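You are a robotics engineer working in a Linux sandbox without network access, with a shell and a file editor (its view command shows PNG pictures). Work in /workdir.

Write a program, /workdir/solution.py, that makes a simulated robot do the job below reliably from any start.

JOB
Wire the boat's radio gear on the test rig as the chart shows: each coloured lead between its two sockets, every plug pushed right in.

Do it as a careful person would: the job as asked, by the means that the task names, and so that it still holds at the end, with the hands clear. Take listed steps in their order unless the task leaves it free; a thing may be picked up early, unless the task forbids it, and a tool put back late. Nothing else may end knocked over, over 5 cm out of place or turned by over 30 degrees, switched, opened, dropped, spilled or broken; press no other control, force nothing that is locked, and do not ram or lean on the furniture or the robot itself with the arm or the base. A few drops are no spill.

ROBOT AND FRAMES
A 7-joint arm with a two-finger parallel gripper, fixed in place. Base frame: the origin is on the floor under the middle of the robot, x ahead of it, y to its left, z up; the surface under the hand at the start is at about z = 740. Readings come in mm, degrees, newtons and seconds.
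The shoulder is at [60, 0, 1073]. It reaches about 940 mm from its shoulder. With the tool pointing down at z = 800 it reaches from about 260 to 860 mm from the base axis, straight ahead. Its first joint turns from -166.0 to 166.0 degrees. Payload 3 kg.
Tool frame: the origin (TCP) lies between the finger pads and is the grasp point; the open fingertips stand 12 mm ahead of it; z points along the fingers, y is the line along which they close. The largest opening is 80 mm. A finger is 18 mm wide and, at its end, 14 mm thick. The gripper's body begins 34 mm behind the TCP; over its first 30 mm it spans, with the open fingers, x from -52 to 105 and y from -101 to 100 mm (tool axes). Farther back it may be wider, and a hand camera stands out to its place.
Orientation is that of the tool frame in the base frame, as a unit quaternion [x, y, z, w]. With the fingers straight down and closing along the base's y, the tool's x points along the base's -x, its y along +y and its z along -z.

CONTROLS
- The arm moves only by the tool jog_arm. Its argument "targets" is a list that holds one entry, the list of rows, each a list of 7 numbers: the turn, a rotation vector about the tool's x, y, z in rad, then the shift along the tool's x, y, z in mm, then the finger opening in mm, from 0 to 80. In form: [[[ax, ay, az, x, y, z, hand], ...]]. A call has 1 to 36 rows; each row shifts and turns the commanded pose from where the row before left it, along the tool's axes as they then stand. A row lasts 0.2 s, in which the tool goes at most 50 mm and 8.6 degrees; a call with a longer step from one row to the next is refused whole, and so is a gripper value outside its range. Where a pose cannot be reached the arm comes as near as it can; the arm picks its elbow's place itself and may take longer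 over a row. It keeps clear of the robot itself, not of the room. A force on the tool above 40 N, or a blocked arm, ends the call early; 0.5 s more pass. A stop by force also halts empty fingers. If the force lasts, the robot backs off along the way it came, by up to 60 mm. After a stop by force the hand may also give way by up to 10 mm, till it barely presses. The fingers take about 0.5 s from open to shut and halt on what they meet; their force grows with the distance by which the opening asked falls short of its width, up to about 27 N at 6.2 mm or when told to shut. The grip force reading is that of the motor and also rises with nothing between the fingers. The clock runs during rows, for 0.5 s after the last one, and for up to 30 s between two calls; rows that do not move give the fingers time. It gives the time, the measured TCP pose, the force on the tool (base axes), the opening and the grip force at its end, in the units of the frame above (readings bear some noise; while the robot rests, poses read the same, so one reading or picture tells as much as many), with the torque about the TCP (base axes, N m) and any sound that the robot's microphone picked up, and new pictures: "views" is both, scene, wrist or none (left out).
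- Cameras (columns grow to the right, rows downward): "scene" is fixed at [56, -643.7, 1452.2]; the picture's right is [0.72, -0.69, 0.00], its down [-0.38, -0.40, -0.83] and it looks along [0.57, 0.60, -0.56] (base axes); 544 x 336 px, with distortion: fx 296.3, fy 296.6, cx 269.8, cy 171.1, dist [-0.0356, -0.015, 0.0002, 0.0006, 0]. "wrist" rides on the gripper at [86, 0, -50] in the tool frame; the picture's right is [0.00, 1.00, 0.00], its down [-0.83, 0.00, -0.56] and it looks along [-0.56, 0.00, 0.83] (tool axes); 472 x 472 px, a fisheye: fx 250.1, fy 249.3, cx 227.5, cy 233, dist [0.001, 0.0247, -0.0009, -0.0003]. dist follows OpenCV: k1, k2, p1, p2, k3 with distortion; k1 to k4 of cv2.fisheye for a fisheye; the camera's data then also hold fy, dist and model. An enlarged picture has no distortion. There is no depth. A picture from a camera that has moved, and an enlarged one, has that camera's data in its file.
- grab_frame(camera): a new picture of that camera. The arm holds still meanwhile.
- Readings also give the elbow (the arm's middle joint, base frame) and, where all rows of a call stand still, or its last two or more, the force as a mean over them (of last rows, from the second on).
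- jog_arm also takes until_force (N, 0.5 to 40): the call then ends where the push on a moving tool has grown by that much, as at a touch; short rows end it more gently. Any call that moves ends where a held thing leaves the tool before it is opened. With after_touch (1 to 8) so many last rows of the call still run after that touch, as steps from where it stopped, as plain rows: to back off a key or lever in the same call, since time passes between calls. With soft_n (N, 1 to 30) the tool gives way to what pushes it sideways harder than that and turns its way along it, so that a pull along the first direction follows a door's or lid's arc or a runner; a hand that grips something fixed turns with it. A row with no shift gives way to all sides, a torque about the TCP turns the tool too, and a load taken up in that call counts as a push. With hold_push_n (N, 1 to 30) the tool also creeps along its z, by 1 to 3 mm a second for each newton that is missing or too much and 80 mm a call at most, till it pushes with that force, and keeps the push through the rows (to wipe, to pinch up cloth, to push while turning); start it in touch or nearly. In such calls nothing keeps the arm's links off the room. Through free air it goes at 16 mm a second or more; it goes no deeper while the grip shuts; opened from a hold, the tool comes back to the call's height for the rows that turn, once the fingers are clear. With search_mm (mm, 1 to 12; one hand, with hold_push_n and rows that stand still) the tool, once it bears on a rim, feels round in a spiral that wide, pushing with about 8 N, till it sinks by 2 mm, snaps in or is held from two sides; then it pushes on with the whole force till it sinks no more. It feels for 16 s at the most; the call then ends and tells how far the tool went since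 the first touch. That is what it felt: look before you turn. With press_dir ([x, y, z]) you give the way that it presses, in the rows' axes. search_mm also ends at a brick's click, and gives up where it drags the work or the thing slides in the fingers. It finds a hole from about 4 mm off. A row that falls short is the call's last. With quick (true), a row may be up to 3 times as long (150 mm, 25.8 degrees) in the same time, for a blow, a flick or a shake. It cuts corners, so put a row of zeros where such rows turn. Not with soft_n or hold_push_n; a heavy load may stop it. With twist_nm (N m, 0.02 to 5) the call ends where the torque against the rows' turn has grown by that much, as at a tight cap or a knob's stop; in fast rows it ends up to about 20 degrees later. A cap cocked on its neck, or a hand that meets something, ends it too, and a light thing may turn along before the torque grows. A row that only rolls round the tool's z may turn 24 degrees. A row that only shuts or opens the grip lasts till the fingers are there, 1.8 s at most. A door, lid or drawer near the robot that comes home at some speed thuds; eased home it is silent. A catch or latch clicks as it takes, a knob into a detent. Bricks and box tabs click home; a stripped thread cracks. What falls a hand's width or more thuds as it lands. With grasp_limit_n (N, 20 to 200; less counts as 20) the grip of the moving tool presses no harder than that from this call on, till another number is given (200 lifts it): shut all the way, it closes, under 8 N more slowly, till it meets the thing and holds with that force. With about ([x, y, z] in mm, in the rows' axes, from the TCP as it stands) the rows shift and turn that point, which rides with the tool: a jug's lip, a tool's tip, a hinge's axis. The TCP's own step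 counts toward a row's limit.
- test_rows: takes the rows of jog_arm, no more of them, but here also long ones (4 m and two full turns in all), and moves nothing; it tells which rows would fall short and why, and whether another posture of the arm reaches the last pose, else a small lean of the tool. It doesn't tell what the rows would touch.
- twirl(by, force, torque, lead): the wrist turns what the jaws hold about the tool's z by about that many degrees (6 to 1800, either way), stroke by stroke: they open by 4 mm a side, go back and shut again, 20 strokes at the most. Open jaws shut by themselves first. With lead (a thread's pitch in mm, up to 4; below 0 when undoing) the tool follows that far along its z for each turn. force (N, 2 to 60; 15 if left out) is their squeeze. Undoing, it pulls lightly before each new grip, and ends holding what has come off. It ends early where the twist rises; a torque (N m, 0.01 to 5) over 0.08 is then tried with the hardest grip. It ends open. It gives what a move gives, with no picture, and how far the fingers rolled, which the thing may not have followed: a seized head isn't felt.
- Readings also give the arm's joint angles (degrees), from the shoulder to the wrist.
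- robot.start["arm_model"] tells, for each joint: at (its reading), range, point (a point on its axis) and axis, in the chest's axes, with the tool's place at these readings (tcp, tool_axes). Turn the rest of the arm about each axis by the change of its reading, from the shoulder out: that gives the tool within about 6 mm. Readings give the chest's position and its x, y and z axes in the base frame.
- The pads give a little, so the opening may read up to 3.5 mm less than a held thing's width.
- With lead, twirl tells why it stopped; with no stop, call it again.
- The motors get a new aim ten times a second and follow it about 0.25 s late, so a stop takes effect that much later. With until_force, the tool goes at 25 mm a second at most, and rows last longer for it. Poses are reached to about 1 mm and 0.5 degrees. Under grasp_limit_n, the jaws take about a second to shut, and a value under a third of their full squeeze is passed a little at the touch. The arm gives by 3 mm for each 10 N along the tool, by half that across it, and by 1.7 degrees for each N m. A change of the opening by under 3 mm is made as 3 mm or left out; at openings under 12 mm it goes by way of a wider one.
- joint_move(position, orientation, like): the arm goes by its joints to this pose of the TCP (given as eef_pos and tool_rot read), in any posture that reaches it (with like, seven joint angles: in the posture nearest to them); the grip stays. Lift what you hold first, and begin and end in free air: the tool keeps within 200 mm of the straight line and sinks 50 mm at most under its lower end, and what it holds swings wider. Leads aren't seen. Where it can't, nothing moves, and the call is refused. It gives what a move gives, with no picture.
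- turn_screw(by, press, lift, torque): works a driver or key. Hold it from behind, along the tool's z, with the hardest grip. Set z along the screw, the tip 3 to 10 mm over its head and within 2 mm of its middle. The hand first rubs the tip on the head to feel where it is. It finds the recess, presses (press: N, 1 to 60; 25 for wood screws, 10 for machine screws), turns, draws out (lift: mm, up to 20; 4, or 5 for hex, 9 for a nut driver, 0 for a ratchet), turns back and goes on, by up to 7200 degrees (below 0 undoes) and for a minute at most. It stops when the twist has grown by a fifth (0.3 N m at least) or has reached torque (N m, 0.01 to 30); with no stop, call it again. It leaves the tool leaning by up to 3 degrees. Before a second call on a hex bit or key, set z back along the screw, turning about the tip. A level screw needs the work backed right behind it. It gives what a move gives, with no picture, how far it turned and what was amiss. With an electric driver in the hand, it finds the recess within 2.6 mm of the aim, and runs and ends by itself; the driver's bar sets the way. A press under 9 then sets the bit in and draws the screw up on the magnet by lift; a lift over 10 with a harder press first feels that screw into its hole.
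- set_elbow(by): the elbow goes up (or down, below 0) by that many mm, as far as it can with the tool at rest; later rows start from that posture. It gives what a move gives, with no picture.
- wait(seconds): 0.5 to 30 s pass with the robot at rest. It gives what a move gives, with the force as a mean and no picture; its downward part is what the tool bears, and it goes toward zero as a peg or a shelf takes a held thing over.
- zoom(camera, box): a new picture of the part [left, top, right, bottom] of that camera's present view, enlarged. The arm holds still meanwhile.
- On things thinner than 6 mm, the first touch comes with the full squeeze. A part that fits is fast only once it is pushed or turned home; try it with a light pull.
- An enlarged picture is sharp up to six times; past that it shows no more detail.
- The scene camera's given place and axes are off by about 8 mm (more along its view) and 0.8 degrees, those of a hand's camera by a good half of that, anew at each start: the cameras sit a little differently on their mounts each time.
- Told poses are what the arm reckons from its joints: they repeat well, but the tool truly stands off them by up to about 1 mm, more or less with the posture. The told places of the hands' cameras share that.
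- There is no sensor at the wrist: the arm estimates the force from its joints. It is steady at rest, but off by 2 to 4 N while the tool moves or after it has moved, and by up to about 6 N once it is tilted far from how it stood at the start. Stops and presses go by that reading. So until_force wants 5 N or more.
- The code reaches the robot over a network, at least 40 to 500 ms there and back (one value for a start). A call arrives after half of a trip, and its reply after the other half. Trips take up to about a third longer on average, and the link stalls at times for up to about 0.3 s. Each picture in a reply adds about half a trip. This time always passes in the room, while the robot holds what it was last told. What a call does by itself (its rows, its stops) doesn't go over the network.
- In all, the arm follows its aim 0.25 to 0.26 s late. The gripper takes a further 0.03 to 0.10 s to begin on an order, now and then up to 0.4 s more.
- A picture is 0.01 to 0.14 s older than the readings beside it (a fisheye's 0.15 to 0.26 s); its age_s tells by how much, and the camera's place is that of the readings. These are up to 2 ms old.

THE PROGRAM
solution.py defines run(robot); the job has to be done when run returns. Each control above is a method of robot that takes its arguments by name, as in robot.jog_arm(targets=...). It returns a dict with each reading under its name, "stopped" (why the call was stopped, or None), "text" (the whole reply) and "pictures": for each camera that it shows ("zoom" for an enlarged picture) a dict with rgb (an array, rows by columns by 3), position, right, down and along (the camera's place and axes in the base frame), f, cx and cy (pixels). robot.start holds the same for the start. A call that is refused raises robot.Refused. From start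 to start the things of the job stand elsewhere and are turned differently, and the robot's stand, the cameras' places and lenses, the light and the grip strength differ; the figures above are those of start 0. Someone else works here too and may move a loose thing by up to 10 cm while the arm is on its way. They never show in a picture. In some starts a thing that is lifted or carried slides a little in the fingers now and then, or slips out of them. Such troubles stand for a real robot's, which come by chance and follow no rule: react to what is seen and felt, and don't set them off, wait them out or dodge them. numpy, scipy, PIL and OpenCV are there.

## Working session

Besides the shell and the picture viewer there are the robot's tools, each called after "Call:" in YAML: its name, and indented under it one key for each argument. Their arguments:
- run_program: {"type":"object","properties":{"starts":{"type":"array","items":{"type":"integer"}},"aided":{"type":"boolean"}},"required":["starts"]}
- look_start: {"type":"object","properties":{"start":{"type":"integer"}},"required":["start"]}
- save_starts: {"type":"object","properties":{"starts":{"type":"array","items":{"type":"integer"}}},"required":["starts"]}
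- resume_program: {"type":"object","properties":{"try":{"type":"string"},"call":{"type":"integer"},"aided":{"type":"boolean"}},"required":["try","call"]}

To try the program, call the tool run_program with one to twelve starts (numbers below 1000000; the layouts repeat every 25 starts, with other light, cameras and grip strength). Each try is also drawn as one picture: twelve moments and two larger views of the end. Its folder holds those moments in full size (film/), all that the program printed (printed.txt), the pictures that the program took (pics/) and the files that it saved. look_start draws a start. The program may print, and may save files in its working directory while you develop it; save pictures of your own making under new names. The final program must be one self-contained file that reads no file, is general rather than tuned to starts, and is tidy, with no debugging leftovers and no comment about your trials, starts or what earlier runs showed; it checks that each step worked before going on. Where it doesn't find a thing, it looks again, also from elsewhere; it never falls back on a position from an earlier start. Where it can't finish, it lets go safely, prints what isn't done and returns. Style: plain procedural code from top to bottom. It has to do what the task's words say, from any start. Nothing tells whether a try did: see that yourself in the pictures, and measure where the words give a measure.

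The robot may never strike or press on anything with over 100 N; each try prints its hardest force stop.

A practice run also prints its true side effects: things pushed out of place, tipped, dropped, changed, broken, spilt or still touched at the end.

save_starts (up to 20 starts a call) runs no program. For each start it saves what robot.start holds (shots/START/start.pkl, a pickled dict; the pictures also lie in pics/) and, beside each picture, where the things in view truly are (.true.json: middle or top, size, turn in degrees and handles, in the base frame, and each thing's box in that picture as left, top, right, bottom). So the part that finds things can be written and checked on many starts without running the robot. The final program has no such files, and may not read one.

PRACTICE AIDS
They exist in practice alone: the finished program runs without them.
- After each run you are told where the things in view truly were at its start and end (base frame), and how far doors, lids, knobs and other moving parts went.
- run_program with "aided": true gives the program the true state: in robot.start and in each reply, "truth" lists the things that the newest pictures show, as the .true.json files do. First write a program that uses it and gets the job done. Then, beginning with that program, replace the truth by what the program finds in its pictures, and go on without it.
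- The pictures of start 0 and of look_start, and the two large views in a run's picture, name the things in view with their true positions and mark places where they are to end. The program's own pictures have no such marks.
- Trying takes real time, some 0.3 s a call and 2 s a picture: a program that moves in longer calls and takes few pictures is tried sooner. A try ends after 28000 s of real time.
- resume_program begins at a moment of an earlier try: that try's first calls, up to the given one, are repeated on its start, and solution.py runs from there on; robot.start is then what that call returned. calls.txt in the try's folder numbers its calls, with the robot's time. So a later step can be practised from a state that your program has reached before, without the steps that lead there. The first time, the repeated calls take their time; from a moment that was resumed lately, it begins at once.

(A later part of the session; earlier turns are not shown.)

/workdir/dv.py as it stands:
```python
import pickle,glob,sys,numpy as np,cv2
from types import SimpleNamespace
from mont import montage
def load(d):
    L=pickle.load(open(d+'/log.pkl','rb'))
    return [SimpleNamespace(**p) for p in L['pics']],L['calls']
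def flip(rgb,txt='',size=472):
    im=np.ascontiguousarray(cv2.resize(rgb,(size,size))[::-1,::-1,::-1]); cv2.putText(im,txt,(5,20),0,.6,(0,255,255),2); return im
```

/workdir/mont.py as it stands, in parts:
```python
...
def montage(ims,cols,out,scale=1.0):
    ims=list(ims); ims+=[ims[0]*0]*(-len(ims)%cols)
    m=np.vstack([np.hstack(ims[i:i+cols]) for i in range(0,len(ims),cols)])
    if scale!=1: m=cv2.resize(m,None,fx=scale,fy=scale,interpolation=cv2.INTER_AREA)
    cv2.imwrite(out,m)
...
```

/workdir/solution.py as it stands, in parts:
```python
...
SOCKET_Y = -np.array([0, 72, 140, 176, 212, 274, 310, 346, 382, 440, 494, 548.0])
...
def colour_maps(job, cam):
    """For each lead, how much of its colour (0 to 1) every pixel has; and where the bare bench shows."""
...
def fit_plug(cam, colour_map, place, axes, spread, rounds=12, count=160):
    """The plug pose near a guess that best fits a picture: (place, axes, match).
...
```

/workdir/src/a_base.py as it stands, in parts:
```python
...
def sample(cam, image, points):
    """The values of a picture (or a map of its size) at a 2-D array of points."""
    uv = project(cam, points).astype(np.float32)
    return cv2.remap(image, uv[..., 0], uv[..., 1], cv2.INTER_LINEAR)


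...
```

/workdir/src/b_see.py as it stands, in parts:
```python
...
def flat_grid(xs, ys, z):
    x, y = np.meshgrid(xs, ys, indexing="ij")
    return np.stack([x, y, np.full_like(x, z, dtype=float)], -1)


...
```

```bash
cd /workdir && ls runs/008_start3 runs/008_start3/film | head -40; cut -c1-330 runs/008_start3/notes.txt
```

```text
runs/008_start3:
calls.txt
film
film.png
log.pkl
notes.txt
pics
printed.txt
solution.py

runs/008_start3/film:
00_0s.png
01_25s.png
02_54s.png
03_95s.png
04_123s.png
05_157s.png
06_199s.png
07_247s.png
08_314s.png
09_447s.png
10_556s.png
11_654s.png
[9|10] rig [334.6 785.7   0. ] 45.03 763.1 mount [-2.78 -1.06 -0.47  0.22 -0.04 -0.13] 44 0.11
[18|18] SCENE [] r(-135,-52,-3|0.78,284) r(-139,-104,-4|0.76,284) y(-90,49,13|0.64,284) y(-100,99,13|0.63,284) w(-122,-334,5|0.83,284) w(-126,-281,6|0.79,284) o(-68,-189,-5|0.72,284) o(-61,-138,-10|0.72,284) b(-116,-597,-1|0.75,284) b(-114,-545,-1|0.74,284) g(-51,-508,-11|0.77,284) g(-41,-457,-10|0.73,284) MOVES [('w', 4, 0.0), 
[20|19] close white [0.1 0.7 0.1] [ 5. -2.  1.] 6 0.49
[25|23] SCENE [] r(-134,-53,-3|0.77,284) r(-139,-104,-4|0.77,284) y(-101,99,12|0.64,284) y(-90,49,14|0.64,284) w(-121,-334,5|0.83,284) w(-126,-281,7|0.79,284) o(-68,-189,-5|0.72,284) o(-61,-138,-11|0.71,284) b(-114,-545,-2|0.75,284) b(-116,-597,-1|0.74,284) g(-50,-508,-12|0.76,284) g(-41,-457,-11|0.73,284) MOVES [('w', 4, 0.0), 
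[27|24] close white [-0.1  0.1  0.2] [ 5. -3.  2.] 7 0.68
[30|24] grip 1.0 True [-0.2 -0.3  0.3] 12.2 39.2 stretch 519 [  5. -10.   0.]
[32|25] held white [-0.1  1.4  1.2] [ 0.2 -3.6 -0.3] 0.27 12.2 [-2.2  0.   8.4]
[34|26] held white [ 0.   0.8 -0.5] [-1.2 -9.3 -0.4] 0.3 12.2 [-2.2  0.   8.4]
[35|26] STOPPED stopped in row 12: the force on the tool changed by as much as was asked; the commanded pose now lies on the row's line, as far along as the tool got
[36|26] push [7.4 1.  0.8] [-1.9, -3.9, 1.1]  then [-0.3  0.7  0.5] [-14.2, -19.0, 6.0] snap 12.2 stretch 638
[41|27] gap white 4 [-1.   0.6  0. ] [0. 0. 0.] 0.67
[45|31] SCENE [4] r(-134,-52,-3|0.77,284) r(-138,-104,-4|0.76,284) y(-101,99,12|0.66,284) y(-91,49,13|0.62,284) w(-111,-330,-59|0.77,284) o(-61,-137,-9|0.71,284) o(-68,-188,1|0.69,284) b(-114,-545,-2|0.75,284) b(-115,-597,-2|0.73,284) g(-51,-508,-12|0.76,284) g(-41,-457,-11|0.74,284) MOVES [('w', 6, -5.0), ('r', 2, 1.5), ('g', 8
[47|32] close white [ 0.1  0.7 -0.2] [-59.  -0.   1.] -59 0.57
[50|32] grip 1.0 True [0.6 0.4 0.3] 12.2 38.9 stretch 548 [-59. -10.  -0.]
[52|33] held white [0.6 0.3 0.8] [-0.3  3.3  0.2] 0.13 12.2 [-2.  -0.   8.9]
[54|34] held white [-0.   0.5  0.2] [-1.2 -4.2  0.1] 0.16 12.2 [-2.  -0.   8.9]
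[55|34] STOPPED stopped in row 8: the force on the tool changed by as much as was asked; the commanded pose now lies on the row's line, as far along as the tool got
[56|34] push [9.6 0.6 0.6] [-1.6, -4.1, 1.0]  then [-0.3  0.7  0.7] [-12.8, -15.2, 2.4] snap 12.2 stretch 625
[61|35] gap white 6 [-0.5  0.4 -0. ] [-0. -0.  1.] 0.53
[65|39] SCENE [4, 6] r(-134,-52,-4|0.78,284) r(-139,-104,-5|0.76,284) y(-101,99,13|0.65,284) y(-90,49,13|0.62,284) o(-68,-189,-5|0.72,284) o(-62,-138,-11|0.70,284) b(-114,-545,-2|0.75,284) b(-115,-597,-2|0.74,284) g(-51,-508,-12|0.75,284) g(-41,-457,-11|0.75,284) MOVES [('r', 2, 1.5), ('o', 9, 1.5), ('g', 8, 1.5), ('b', 7, 3.0),
[67|40] close red [0.3 0.7 0.2] [-5. -2. -0.] -5 0.75
[70|40] grip 4.2 True [-0.4 -0.1  0.3] 12.0 39.4 stretch 556 [ -5. -10.  -0.]
[72|41] held red [ 1.   0.8 -0.6] [-1.2 -4.8  0. ] 0.53 12.0 [-1.9  0.  11.5]
[74|42] held red [ 0.1  1.4 -0.1] [-0.4 -4.1  0.3] 0.53 12.0 [-1.9  0.  11.5]
[75|42] STOPPED stopped in row 13: the force on the tool changed by as much as was asked; the commanded pose now lies on the row's line, as far along as the tool got
[76|42] push [6.4 1.1 0.9] [-0.9, 2.2, -0.2]  then [-0.2  0.7  0.7] [-7.7, -20.1, 2.4] snap 12.0 stretch 656
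[81|43] gap red 2 [-2.1  0.3 -0. ] [ 0. -0. -0.] 0.59
[85|47] SCENE [2, 4, 6] r(-119,-49,58|0.76,284) y(-101,99,14|0.67,284) y(-91,49,12|0.62,284) o(-62,-138,-12|0.73,284) o(-68,-189,-5|0.72,284) b(-115,-598,-2|0.74,284) b(-114,-546,-1|0.73,284) g(-51,-508,-12|0.77,284) g(-41,-457,-11|0.75,284) MOVES [('r', 0, -5.0), ('g', 8, 1.5), ('y', 3, 3.0), ('b', 7, 3.0), ('o', 9, 3.5)]
[87|48] close red [-0.4  0.1  0.5] [58. -3.  1.] 58 0.78
[90|48] grip 1.0 True [-0.2  0.2 -0.1] 12.2 38.7 stretch 597 [ 58. -10.   0.]
[92|49] held red [ 0.5  1.1 -0.3] [-0.9 -1.2 -0. ] 0.49 12.2 [-2.2 -0.   7.7]
[94|50] held red [-0.1  1.2  0. ] [-0.9 -2.3  0. ] 0.47 12.2 [-2.2 -0.   7.7]
[95|50] STOPPED stopped in row 10: the force on the tool changed by as much as was asked; the commanded pose now lies on the row's line, as far along as the tool got
[96|50] STOPPED stopped in row 15: the force on the tool changed by as much as was asked; the commanded pose now lies on the row's line, as far along as the tool got
[96|50] push [ 9.4  0.6 -0.3] [-1.7, -2.9, 2.6]  then [ 0.1  0.8 -0.4] [-1.6, -3.3, 3.0] snap 12.2 stretch 709
[101|51] gap red 0 [-0.4  0.8  0. ] [-0. -0.  3.] 0.72
[105|55] SCENE [0, 2, 4, 6] y(-101,99,13|0.65,284) y(-90,49,13|0.62,284) o(-68,-189,-5|0.73,284) o(-61,-138,-10|0.68,284) b(-115,-597,-1|0.75,284) b(-114,-545,-1|0.74,284) g(-51,-508,-12|0.75,284) g(-41,-457,-11|0.74,284) MOVES [('o', 9, 1.5), ('g', 8, 1.5), ('y', 3, 3.0), ('b', 7, 3.0)]
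[107|56] close orange [0.2 0.4 0.4] [-7. -3.  1.] -5 0.71
[110|56] grip 1.0 True [ 0.7 -0.3  0.3] 12.2 38.5 stretch 594 [ -7. -10.   0.]
[112|57] held orange [-0.2  1.  -0.4] [-1.5 -3.6 -0.5] 0.55 12.2 [-1.5  0.   7.8]
[114|58] held orange [ 0.3  1.3 -0.2] [-1.1 -2.2 -0.2] 0.59 12.2 [-1.5  0.   7.8]
[115|58] STOPPED stopped in row 9: the force on the tool changed by as much as was asked; the commanded pose now lies on the row's line, as far along as the tool got
[116|58] STOPPED stopped in row 18: the force on the tool changed by as much as was asked; the commanded pose now lies on the row's line, as far along as the tool got
[116|58] push [10.4  0.8  1.2] [0.4, -1.3, -0.7]  then [ 0.8  1.  -0.3] [-5.0, -3.7, 3.8] snap 12.2 stretch 628
[121|59] gap orange 9 [-0.5  0.6  0. ] [-0. -1.  0.] 0.67
[125|63] SCENE [0, 2, 4, 6, 9] y(-102,99,13|0.66,284) y(-91,49,14|0.64,284) o(-94,-211,70|0.65,284) b(-116,-597,-2|0.73,284) b(-114,-545,-1|0.73,284) g(-41,-457,-12|0.79,284) g(-51,-508,-12|0.75,284) MOVES [('o', 5, -5.0), ('y', 3, 0.0), ('g', 8, 1.5), ('b', 7, 3.0)]
[127|64] close orange [-0.5 -0.4  0. ] [71. -1.  2.] 70 0.66
[130|64] grip 4.2 True [ 0.3 -0.4  1. ] 12.0 39.4 stretch 577 [ 71. -10.   0.]
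[132|65] held orange [-2.3  1.6 -2.4] [-1.2  4.4 -0.1] 0.47 12.0 [-1.3  0.  12.9]
[134|66] held orange [-1.8  1.2 -0.2] [ 0.2 -8.   0.3] 0.52 12.0 [-1.3  0.  12.9]
[135|66] STOPPED stopped in row 17: the force on the tool changed by as much as was asked; the commanded pose now lies on the row's line, as far along as the tool got
[136|66] push [4.7 0.9 1.4] [-1.4, -3.1, -1.9]  then [-2.2  1.1  1.3] [-5.7, -10.9, -1.2] snap 12.0 stretch 628
[141|67] gap orange 5 [-0.7  0.3  0. ] [ 0. -0.  0.] 0.68
[145|71] SCENE [0, 2, 4, 5, 6, 9] y(-100,100,14|0.67,284) y(-89,49,13|0.64,284) b(-115,-597,-2|0.74,284) b(-114,-545,-1|0.73,284) g(-51,-508,-12|0.76,284) g(-42,-458,-12|0.75,284) MOVES [('y', 3, 0.0), ('g', 8, 1.5), ('b', 7, 3.0)]
[147|72] close yellow [ 0.4 -0.4  0.2] [12. -0.  0.] 13 0.77
[150|72] grip 1.0 True [ 0.5 -0.5 -0.2] 12.2 39.2 stretch 666 [ 12. -10.   0.]
[152|73] held yellow [-0.6  0.9 -5.9] [-1.2 14.  -0.6] 0.56 12.2 [-1.8  0.   7.8]
[154|74] held yellow [ 1.4  1.2 -4.6] [-0.7 22.3 -0.8] 0.68 12.2 [-1.8  0.   7.8]
[155|74] STOPPED stopped in row 9: the force on the tool changed by as much as was asked; the commanded pose now lies on the row's line, as far along as the tool got
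[156|74] STOPPED stopped in row 18: the force on the tool changed by as much as was asked; the commanded pose now lies on the row's line, as far along as the tool got
[156|74] push [10.3  0.5  0.5] [-0.1, 0.5, 0.4]  then [0.6 0.9 0.1] [-1.2, -2.0, 3.3] snap 12.2 stretch 647
[161|75] gap yellow 3 [-0.2  0.4  0. ] [-0. -0. -1.] 0.77
[165|79] SCENE [0, 2, 3, 4, 5, 6, 9] y(-123,-9,76|0.67,284) b(-115,-598,-1|0.73,284) b(-114,-545,-1|0.72,284) g(-41,-457,-12|0.78,284) g(-51,-508,-12|0.76,284) MOVES [('y', 1, -5.0), ('g', 8, 1.5), ('b', 7, 3.0)]
[167|80] close yellow [0.6 0.9 0.5] [76. -3.  1.] 76 0.72
[170|80] grip 4.2 True [-0.2  0.3  0.4] 12.0 38.9 stretch 618 [ 76. -10.   0.]
[172|81] held yellow [ 0.   1.4 -3.2] [ 0.2  3.2 -0.3] 0.44 12.0 [-1.2 -0.  11.3]
[174|82] held yellow [ 0.   1.1 -1. ] [-0.6 -3.6 -0.2] 0.45 12.0 [-1.2 -0.  11.3]
[175|82] STOPPED stopped in row 12: the force on the tool changed by as much as was asked; the commanded pose now lies on the row's line, as far along as the tool got
[176|82] STOPPED stopped in row 15: the force on the tool changed by as much as was asked; the commanded pose now lies on the row's line, as far along as the tool got
[176|82] push [7.2 1.  0.2] [-0.9, -4.0, 2.0]  then [-0.4  0.6  0. ] [-3.2, -5.1, 3.8] snap 12.0 stretch 679
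[181|83] gap yellow 1 [ 0.3  0.5 -0. ] [-0. -0.  1.] 0.75
[185|87] SCENE [0, 1, 2, 3, 4, 5, 6, 9] b(-114,-545,-1|0.75,284) b(-116,-597,-2|0.75,284) g(-42,-457,-11|0.79,284) g(-51,-508,-11|0.75,284) MOVES [('g', 8, 1.5), ('b', 7, 3.0)]
[187|88] close green [0.5 0.6 0.4] [-11.  -4.   2.] -11 0.73
[189|88] STOPPED stopped in row 6: the force on the tool changed by as much as was asked; the commanded pose now lies on the row's line, as far along as the tool got
[189|88] grip 4.2 False [-0.2  0.1 12.3] 23.8 0.0 stretch 603 [-11. -10.   0.]
[196|92] SCENE [0, 1, 2, 3, 4, 5, 6, 9] b(-114,-545,-2|0.74,284) b(-116,-597,-1|0.73,284) g(-41,-457,-11|0.78,284) g(-51,-508,-10|0.75,284) MOVES [('g', 8, 1.5), ('b', 7, 3.0)]
[198|93] close green [1.  0.6 0.2] [-11.  -2.   1.] -11 0.71
[200|93] STOPPED stopped in row 7: the force on the tool changed by as much as was asked; the commanded pose now lies on the row's line, as far along as the tool got
[200|93] grip 4.2 False [ 0.1 -0.3 10.1] 24.0 0.0 stretch 603 [-11. -10.   0.]
[207|97] SCENE [0, 1, 2, 3, 4, 5, 6, 9] b(-116,-597,-2|0.75,284) b(-115,-546,-2|0.74,284) g(-41,-457,-12|0.76,284) g(-51,-508,-11|0.75,284) MOVES [('g', 8, 1.5), ('b', 7, 3.0)]
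[209|98] close green [1.2 0.  0.3] [-11.  -1.   1.] -12 0.71
[211|98] STOPPED stopped in row 7: the force on the tool changed by as much as was asked; the commanded pose now lies on the row's line, as far along as the tool got
[211|98] grip 4.2 False [-0.2 -0.4  8.7] 24.0 0.0 stretch 604 [-11. -10.   0.]
[218|102] SCENE [0, 1, 2, 3, 4, 5, 6, 9] b(-115,-597,-1|0.74,284) b(-114,-545,-1|0.74,284) g(-51,-508,-12|0.76,284) g(-41,-457,-12|0.75,284) MOVES [('b', 7, 3.0), ('g', 8, 4.5)]
[220|103] close blue [0.3 0.3 0.4] [-2. -3.  0.] -1 0.74
[223|103] grip 1.0 True [-0.2 -0.2  0.1] 12.0 39.0 stretch 552 [ -2. -10.   0.]
[225|104] held blue [ 1.3  1.4 -0.5] [-0.2 -3.8  0.3] 0.43 12.0 [-2.2  0.   8. ]
[227|105] held blue [ 0.7  1.5 -0.8] [ 0.7 -2.9 -0.5] 0.53 12.0 [-2.2  0.   8. ]
[228|105] STOPPED stopped in row 13: the force on the tool changed by as much as was asked; the commanded pose now lies on the row's line, as far along as the tool got
[229|105] STOPPED stopped in row 16: the force on the tool changed by as much as was asked; the commanded pose now lies on the row's line, as far along as the tool got
[229|105] push [ 7.6  1.  -0.3] [0.1, 0.0, 2.2]  then [ 0.8  0.8 -0.6] [-3.3, -3.4, 5.0] snap 12.0 stretch 623
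[234|106] gap blue 7 [-0.2  0.2  0. ] [ 0. -1.  0.] 0.75
[238|110] SCENE [0, 1, 2, 3, 4, 5, 6, 7, 9] b(-122,-515,-75|0.73,284) g(-51,-508,-12|0.76,284) g(-41,-457,-12|0.76,284) MOVES [('b', 10, -5.0), ('g', 8, 6.5)]
[240|111] close blue [ 0.6 -0.1  0.2] [-76.  -3.   1.] -75 0.78
[243|111] grip 4.2 True [ 0.6 -0.1  0.8] 12.0 39.1 stretch 554 [-76. -10.   0.]
[245|112] held blue [ 1.6  1.3 -0.8] [-0.1 -8.2 -0.1] 0.59 12.0 [-1.1 -0.  12.1]
[247|113] held blue [1.2 1.5 0.3] [ 0.1 -4.4  0.2] 0.59 12.0 [-1.1 -0.  12.1]
[248|113] STOPPED stopped in row 15: the force on the tool changed by as much as was asked; the commanded pose now lies on the row's line, as far along as the tool got
[249|113] STOPPED stopped in row 14: the force on the tool changed by as much as was asked; the commanded pose now lies on the row's line, as far along as the tool got
[249|113] push [6.8 0.6 1.3] [-3.1, -2.5, -0.4]  then [1.2 0.8 1.2] [-4.7, -4.0, 1.3] snap 12.0 stretch 635
[254|114] gap blue 10 [-1.3  0.2  0. ] [-0. -1.  0.] 0.74
[258|118] SCENE [0, 1, 2, 3, 4, 5, 6, 7, 9, 10] g(-51,-509,-14|0.76,284) g(-41,-457,-12|0.75,284) MOVES [('g', 8, 5.0)]
[260|119] close green [0.8 0.8 0. ] [-11.  -2.   1.] -12 0.72
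[262|119] grip 4.2 False [ 0.4 -0.1  5.5] 24.0 0.0 stretch 603 [-11. -10.   0.]
[269|123] SCENE [0, 1, 2, 3, 4, 5, 6, 7, 9, 10] g(-41,-457,-11|0.78,284) g(-51,-509,-14|0.75,284) MOVES [('g', 8, 8.0)]
[271|124] close green [1.1 0.1 0. ] [-12.  -3.   0.] -11 0.7
[274|124] STOPPED stopped in row 1: the force on the tool passed its limit at 40 N (the readings are from after the stop); the commanded pose is now the measured one
[274|124] grip 4.2 True [-1.2  0.6  1.2] 12.0 39.3 stretch 604 [-12. -10.   0.]
[276|125] held green [ 1.3  1.5 -0.3] [-0.5 -8.5  0.2] 0.44 12.0 [-2.7 -0.  13. ]
[278|126] held green [0.8 1.3 0.4] [-1.1 -4.6 -0.2] 0.5 12.0 [-2.7 -0.  13. ]
[279|126] STOPPED stopped in row 15: the force on the tool changed by as much as was asked; the commanded pose now lies on the row's line, as far along as the tool got
[280|126] push [5.2 1.3 1.4] [-1.6, -1.3, 2.2]  then [-0.2  1.   1.1] [-14.0, -19.8, 5.3] snap 12.0 stretch 621
[285|127] gap green 8 [-0.9  0.3 -0. ] [ 0. -0.  0.] 0.72
[289|131] SCENE [0, 1, 2, 3, 4, 5, 6, 7, 8, 9, 10] g(-49,-505,-28|0.73,180) MOVES [('g', 11, 1.0)]
[291|132] close green [ 1.2 -0.3  0. ] [-29.  -3.   0.] -28 0.76
[293|132] grip 4.2 False [-0.2 -0.4  4. ] 23.5 0.0 stretch 606 [-29. -10.  -0.]
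[300|136] SCENE [0, 1, 2, 3, 4, 5, 6, 7, 8, 9, 10] g(-49,-505,-27|0.74,176) MOVES [('g', 11, 4.0)]
[302|137] close green [0.8 0.3 0.3] [-29.  -4.   1.] -27 0.73
[304|137] grip 4.2 False [1.6 0.2 3.9] 24.5 0.4 stretch 605 [-29. -10.   0.]
```

View /workdir/start0/pics/000_scene.png

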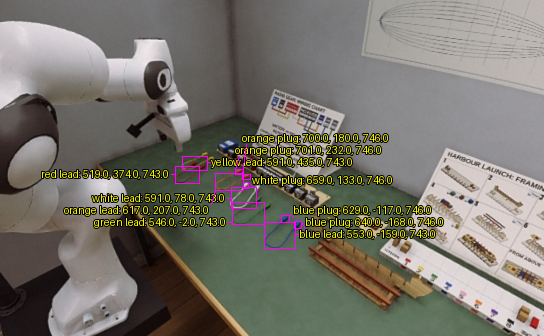

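View /workdir/runs/008_start3/film.png

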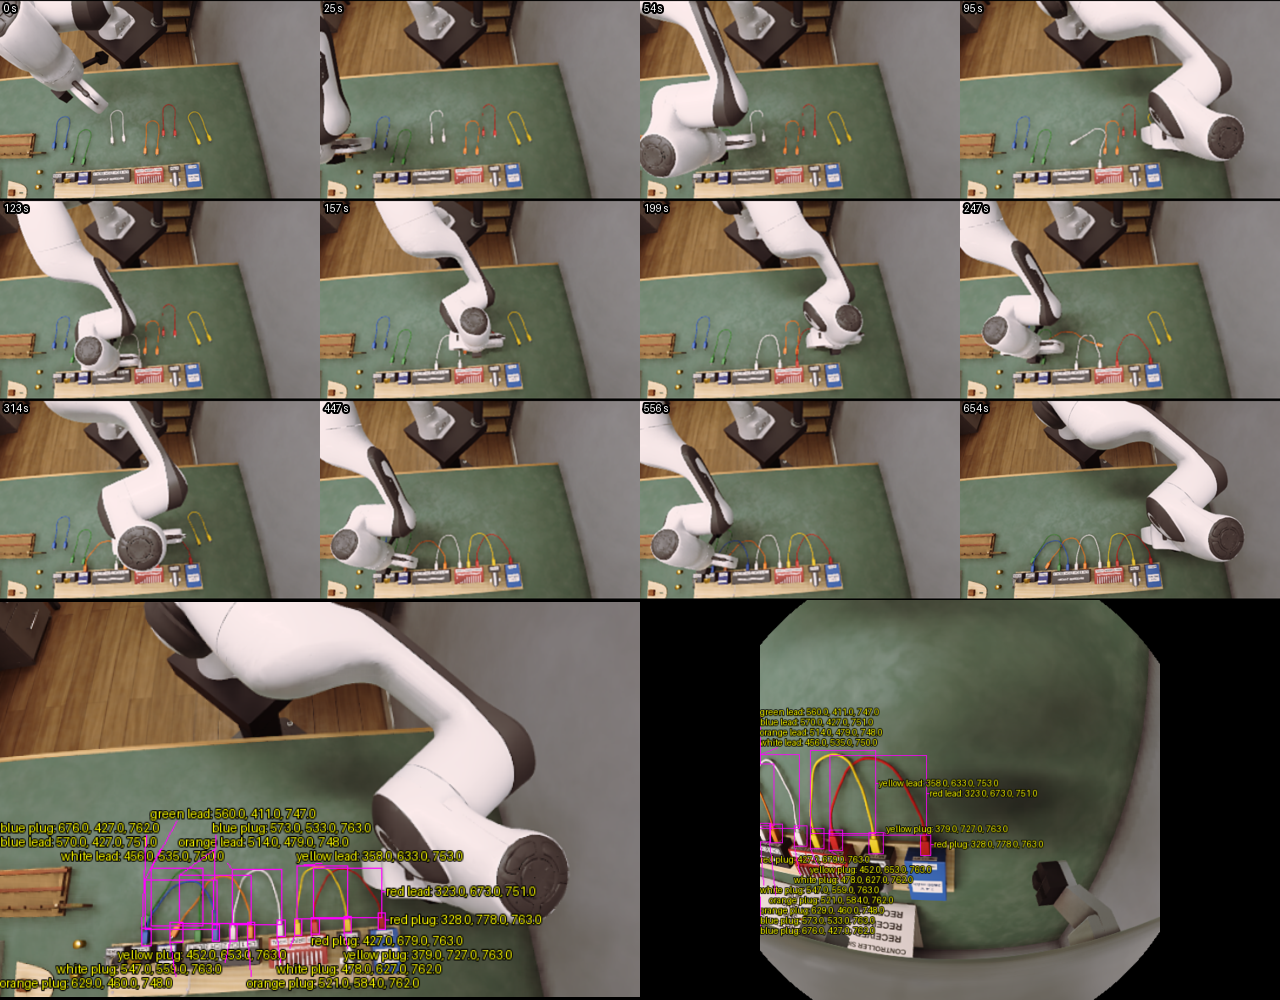

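```bash
cd /workdir && cat runs/008_start3/printed.txt | cut -c1-400 | head -30; cat mont.py; python3 - <<'E'
from dv import *
P,C=load('runs/008_start3')
ims=[flip(P[i].rgb,str(i)) for i in (83,84,85,86,87,88-1)]
print([ (i,P[i].rgb.shape,P[i].place.round()) for i in range(82,92)])
ims=[flip(P[i].rgb,str(i)) for i in (87,88,119,131,132,136)]
montage(ims,3,'v/a.png',1)
E
```

```text
filled [0, 1, 2, 3, 4, 5, 6, 7, 8, 9, 10] ['white', 'green', 'green', 'green', 'green', 'green', 'green']
import sys,pickle,cv2,numpy as np
def montage(ims,cols,out,scale=1.0):
    ims=list(ims); ims+=[ims[0]*0]*(-len(ims)%cols)
    m=np.vstack([np.hstack(ims[i:i+cols]) for i in range(0,len(ims),cols)])
    if scale!=1: m=cv2.resize(m,None,fx=scale,fy=scale,interpolation=cv2.INTER_AREA)
    cv2.imwrite(out,m)
if __name__=='__main__':
    L=pickle.load(open(sys.argv[1]+'/log.pkl','rb')); ims=[]
    for i,r in enumerate(L):
        for n,c in r.get('pictures',{}).items():
            if n=='scene': continue
            im=np.ascontiguousarray(cv2.resize(c['rgb'],(472,472))[::-1,::-1,::-1]); cv2.putText(im,f"{i} {r.get('tag','')}",(5,20),0,.6,(0,255,255),2); ims.append(im)
    a,b=int(sys.argv[2]),int(sys.argv[3])
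    print(len(ims)); montage(ims[a:b],int(sys.argv[4]),'v/a.png',float(sys.argv[5]))
[(82, (472, 472, 3), array([-98., -73., 886.])), (83, (472, 472, 3), array([-188.,   38.,  995.])), (84, (472, 472, 3), array([-188., -162.,  995.])), (85, (472, 472, 3), array([-187., -362.,  995.])), (86, (472, 472, 3), array([-188., -561.,  994.])), (87, (472, 472, 3), array([-139., -439.,  848.])), (88, (472, 472, 3), array([-187., -561.,  996.])), (89, (472, 472, 3), array([-186., -361.,  995.])), (90, (472, 472, 3), array([-188., -162.,  996.])), (91, (472, 472, 3), array([-187.,   39.,  995.]))]
```

View /workdir/v/a.png

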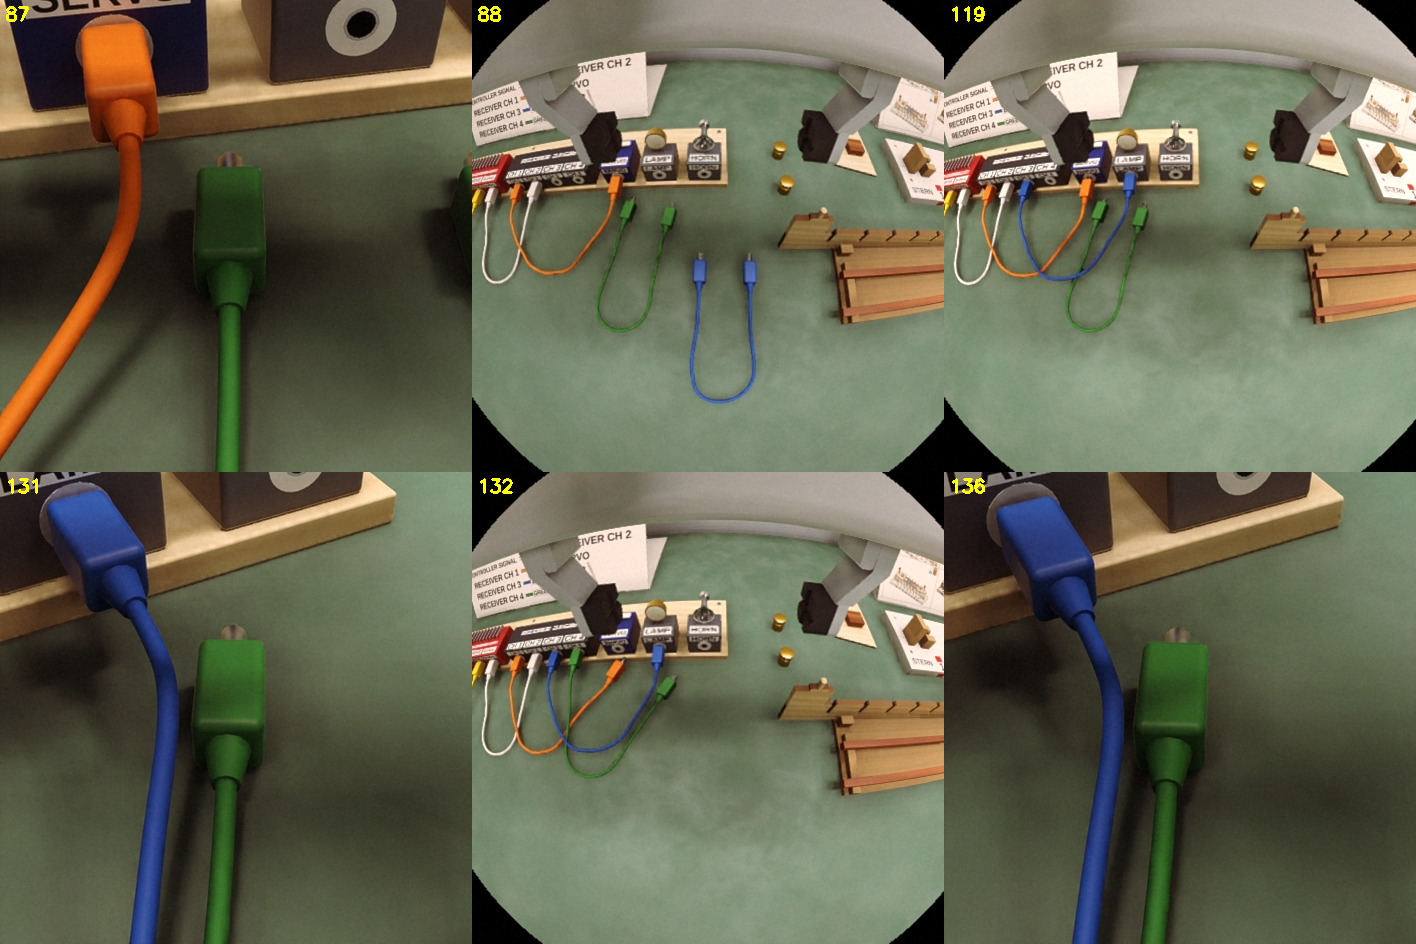

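```bash
cd /workdir && ls runs; cat t9.py | head -40; python3 -c "import mujoco" ; nproc
```

```text
002_start1
004_start0
005_start0
006_start1
006_start14
006_start19
006_start2
006_start23
006_start7
006_start8
006_start9
007_start0
008_start0
008_start3
from dv import *
import json,time
exec(open('src/a_base.py').read()+open('src/b_see.py').read())
ims=[]
for s in (1,2,7,8,9,14,19,23):
    P,C=load(f'runs/006_start{s}')
    T={(t['name'].split()[0],tuple(t['centre']),t['yaw']) for c in ('scene','wrist') for t in json.load(open(f'shots/{s}/pics/000_{c}.true.json'))['things'] if 'plug' in t['name']}
    job=SimpleNamespace(bench=P[-1].bench); t0=time.time(); good=[];bad=[]
    map_obstacles(job,P[-4:])
    v=cv2.applyColorMap(np.clip((job.relief-job.bench)*2,0,255).astype(np.uint8),cv2.COLORMAP_JET)
    for x,y in ((-86,-628),(-86,-670),(-175,-693),(0,200),(0,300)): v[int((x+460)/4),int((y+860)/4)]=255
    ims.append(cv2.resize(v[::-1,::-1],None,fx=2,fy=2,interpolation=0))
    for c in P[-4:-1]:
        o,F=c.frame
        for col in CHART:
            for p in plugs_in(job,c,col):
                q=F@p.place+o; y=p.yaw+heading_of(F)
                m=[(np.array(t[1][:2])-q[:2],wrap(y-t[2]-90)) for t in T if t[0]==col and np.linalg.norm(np.array(t[1][:2])-q[:2])<8]
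                if m: good.append((p.match,np.linalg.norm(m[0][0]),abs(m[0][1])))
                elif not(col=='green' and p.match>.6): bad.append(f'{col[0]}{p.match:.2f}@{p.place[0]:.0f},{p.place[1]:.0f}')
    g=np.array(good); print(s,len(g),'match',np.percentile(g[:,0],[0,10,50]).round(2),'pos',np.percentile(g[:,1],[50,100]).round(1),'yaw',np.percentile(g[:,2],[50,100]).round(1),' '.join(bad[:6]),round(time.time()-t0,1))
montage(ims[:6],3,'v/a.png',.9)
# triangulate lamp / horn / antenna tops
P,C=load('runs/007_start0')
def tri(obs):
    A=np.zeros((3,3));b=np.zeros(3)
    for c,uv in obs:
        d=sight_lines(c,np.array([471-uv[0]/.9,471-uv[1]/.9])); M=np.eye(3)-np.outer(d,d); A+=M;b+=M@c.place
    return np.linalg.solve(A,b).round(0)
a,b=P[-2],P[-1]
print('lamp top',tri([(a,(1512-1274,125)),(b,(1512-1274,640-425))]),'horn',tri([(a,(1577-1274,135)),(b,(1569-1274,640-425))]),'ant',tri([(a,(1436-1274,99)),(b,(1414-1274,567-425))]))
2
```

```bash
cd /workdir && cat >> dv.py <<'E'
def ortho(cams,z=742,g=1.5,txt='',X=(-400,60),Y=(-700,250)):
    import solution as S
    grid=S.flat_grid(np.arange(X[1],X[0],-g),np.arange(Y[1],Y[0],-g),z)
    cen=np.array([c.place[:2]+[50,0] for c in cams]); near=np.linalg.norm(grid[...,None,:2]-cen,axis=-1).argmin(-1)
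    im=np.zeros(grid.shape[:2]+(3,),np.uint8)
    for k,c in enumerate(cams): im[near==k]=S.sample(c,c.rgb,grid)[near==k]
    im=np.ascontiguousarray(im[...,::-1]); cv2.putText(im,txt,(5,im.shape[0]-8),0,.6,(0,255,255),2); return im
def opx(p,g=1.5,X=(-400,60),Y=(-700,250)): return int((Y[1]-p[1])/g),int((X[1]-p[0])/g)
E
python3 - <<'E'
from dv import *
ims=[]
for s in (1,2,7,8,9,14,19,23):
    P,C=load(f'runs/006_start{s}')
    ims.append(ortho(P[-4:-1],txt=str(s),X=(-330,60)))
montage(ims,2,'v/a.png',1)
E
```

```text
(no output)
```

View /workdir/v/a.png

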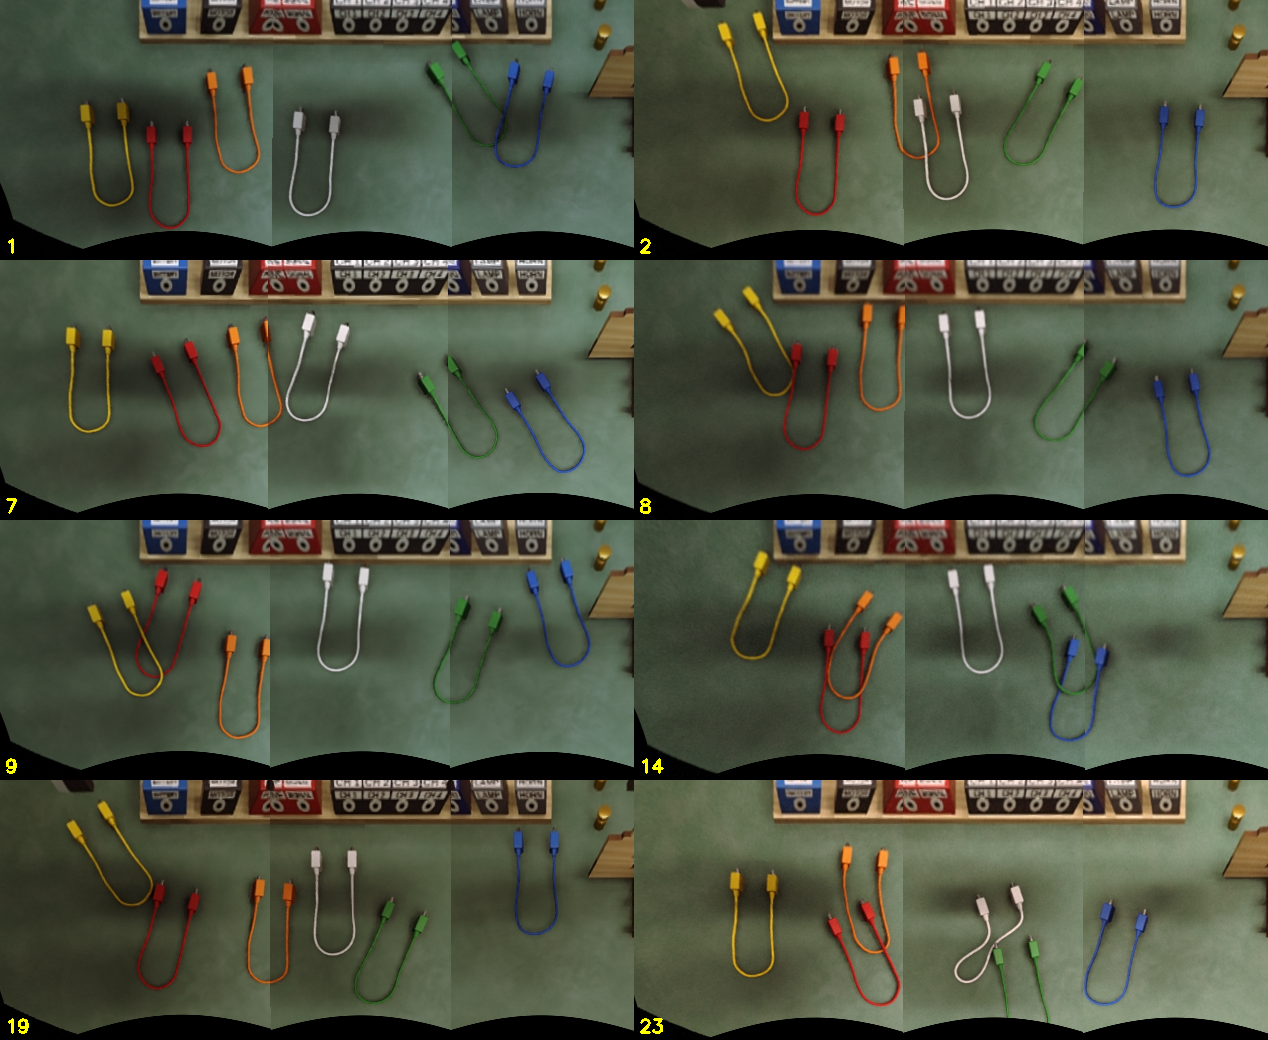

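```bash
cd /workdir && grep -v STOPPED runs/008_start0/notes.txt | grep -E "push|gap|failed|grip" | cut -c1-150; python3 - <<'E'
from dv import *
import solution as S
P,C=load('runs/008_start0')
job=SimpleNamespace(bench=P[-1].bench)
for c in P[10:]:
    if c.fisheye is not None and c.place[2]>950:
        S.colour_maps(job,c)
        for k in (4,6):
            h=np.array([-11,S.SOCKET_Y[k],763.])
            if abs(c.place[1]-h[1])<100:
                p,a,m=S.fit_plug(c,c.maps['white'],h,np.eye(3),[3,1,.1,2,1,3],8,100)
                print(f'{c.n}:{k}:{p[0]+11:.1f}({m:.1f})',end=' ')
E
```

```text
[23|19] grip 1.0 True [ 0.6  0.8 -0.4] 12.4 26.7 stretch 631 [ -2. -10.   0.]
[29|21] push [7.9 0.6 0.6] [-2.4, -1.9, 1.1]  then [0.5 0.8 0.3] [-25.9, -8.1, 5.4] snap 12.4 stretch 603
[34|22] gap yellow 3 [-0.3  0.2 -0. ] [-0. -1.  0.] 0.75
[43|27] grip 1.0 True [ 0.3  0.1 -0.2] 12.4 27.0 stretch 618 [ 55. -18.   0.]
[49|29] push [ 7.   0.8 -0.2] [1.0, -4.0, -1.1]  then [ 0.7  0.6 -0.1] [-1.4, -1.8, 1.9] snap 12.4 stretch 625
[54|30] gap yellow 1 [0.2 0.7 0. ] [-1. -1. -0.] 0.73
[63|35] grip 1.0 True [ 0.1 -0.3 -0.5] 12.4 27.1 stretch 506 [ 22. -10.   0.]
[69|37] push [ 7.5  0.6 -0.1] [-3.3, -4.5, 1.0]  then [ 0.   0.9 -0.1] [-24.7, -7.2, 8.7] snap 12.4 stretch 591
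[74|38] gap white 4 [-0.3 -0.   0. ] [-0. -0. -0.] 0.64
[83|43] grip 1.0 True [ 0.1  0.9 -0.1] 12.4 26.8 stretch 528 [-35. -10.  -0.]
[89|45] push [8.8 0.8 0.2] [-4.2, -3.5, -0.1]  then [0.9 0.8 1.1] [-3.3, -1.7, 4.3] snap 12.4 stretch 567
[94|46] gap white 6 [-0.4  0.3  0. ] [-0.  0. -0.] 0.6
[103|51] grip 1.0 True [ 0.2 -0.4  0.8] 12.4 26.9 stretch 465 [  3. -10.  -0.]
[109|53] push [6.4 1.1 1.9] [-1.6, -4.7, -2.5]  then [6.2 1.1 2.1] [-1.8, -2.7, -2.1]  12.1 stretch 567
[111|53] failed True 12.1
[123|58] grip 4.2 False [ 0.9 -0.2  4.2] 23.6 0.2 stretch 556 [ -2. -10.   0.]
[135|63] grip 4.2 False [ 1.9 -0.1  3.4] 11.8 26.7 stretch 555 [ -1. -10.   0.]
[141|65] push [9.5 0.7 1.6] [0.1, -1.6, 0.3]  then [ 0.4  1.  -0.1] [-19.6, -3.5, 5.5] snap 11.8 stretch 560
[146|66] gap orange 9 [-0.6  0.4  0. ] [-0. -1. -1.] 0.65
[155|71] grip 1.0 True [ 0.1 -0.3 -0.4] 12.4 27.2 stretch 528 [ 53. -10.  -7.]
[161|73] push [6.2 0.8 1.1] [1.6, -2.8, -1.7]  then [-0.1  0.6  0.6] [-20.7, -7.6, 3.7] snap 12.4 stretch 573
[166|74] gap orange 5 [-0.4  0.3  0. ] [-0. -0. -3.] 0.66
[175|79] grip 4.2 True [ 0.1  0.7 -0.8] 12.1 27.1 stretch 475 [  8. -10.  -0.]
[181|81] push [ 8.5  0.9 -0.6] [-2.2, -2.1, 1.0]  then [ 0.7  0.9 -0.7] [-2.9, -2.0, 1.6] snap 12.1 stretch 562
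[186|82] gap blue 7 [0.1 0.3 0. ] [ 0. -0. -1.] 0.75
[195|87] grip 1.0 True [ 0.1 -0.2 -0.5] 12.4 26.6 stretch 501 [ -9. -10.   0.]
[201|89] push [9.1 1.3 1.3] [-2.2, -4.1, -0.5]  then [-0.3  1.3  0.9] [-21.7, -5.1, 1.8] snap 12.4 stretch 568
[206|90] gap green 11 [-0.5  0.4 -0. ] [ 0. -1. -4.] 0.74
[215|95] grip 4.2 True [-0.4 -0.2  0.3] 12.4 27.3 stretch 514 [-85. -10.   0.]
[221|97] push [ 8.1  0.7 -0.9] [-3.6, -3.9, 2.5]  then [ 4.5  1.  -0.7] [-4.0, -4.8, 0.0]  12.4 stretch 562
[223|97] failed True 12.4
[236|102] grip 1.0 True [ 0.4 -0.6  0.7] 12.4 27.4 stretch 508 [-38. -10.   0.]
[242|104] push [10.1  0.4 -0.5] [0.5, -1.3, 0.7]  then [0.3 1.1 0.2] [-23.4, -3.5, 5.4] snap 12.4 stretch 563
[247|105] gap blue 10 [0.1 0.1 0. ] [-0. -1. -0.] 0.78
12:6:10.2(0.2) 13:4:7.5(0.3) 16:4:6.1(0.4) 17:6:4.8(0.2) 36:4:10.7(0.3) 37:6:10.2(0.2) 56:4:10.7(0.2) 57:6:4.5(0.1) 76:4:-2.1(0.7) 77:6:10.3(0.2) 96:6:-1.6(0.7) 97:4:-0.8(0.6) 117:6:-1.5(0.6) 118:4:-2.1(0.7) 128:4:-3.8(0.7) 129:6:-2.2(0.6) 148:6:-1.0(0.6) 149:4:-4.3(0.7) 168:6:-1.8(0.6) 169:4:-3.8(0.7) 188:6:-1.2(0.6) 189:4:-3.7(0.7) 208:6:-1.5(0.6) 209:4:-4.3(0.7) 229:6:-2.0(0.6) 230:4:-3.5(0.7) 249:6:-2.1(0.6) 250:4:-4.4(0.7) 
```

```bash
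cd /workdir && python3 - <<'E'
from dv import *
import solution as S
P,C=load('runs/008_start3')
ims=[]
for i in (24,25,41,57,65,73,105,125):
    c=P[i]; ims.append(flip(c.rgb,str(i),400))
montage(ims,4,'v/a.png',1)
E
```

```text
(no output)
```

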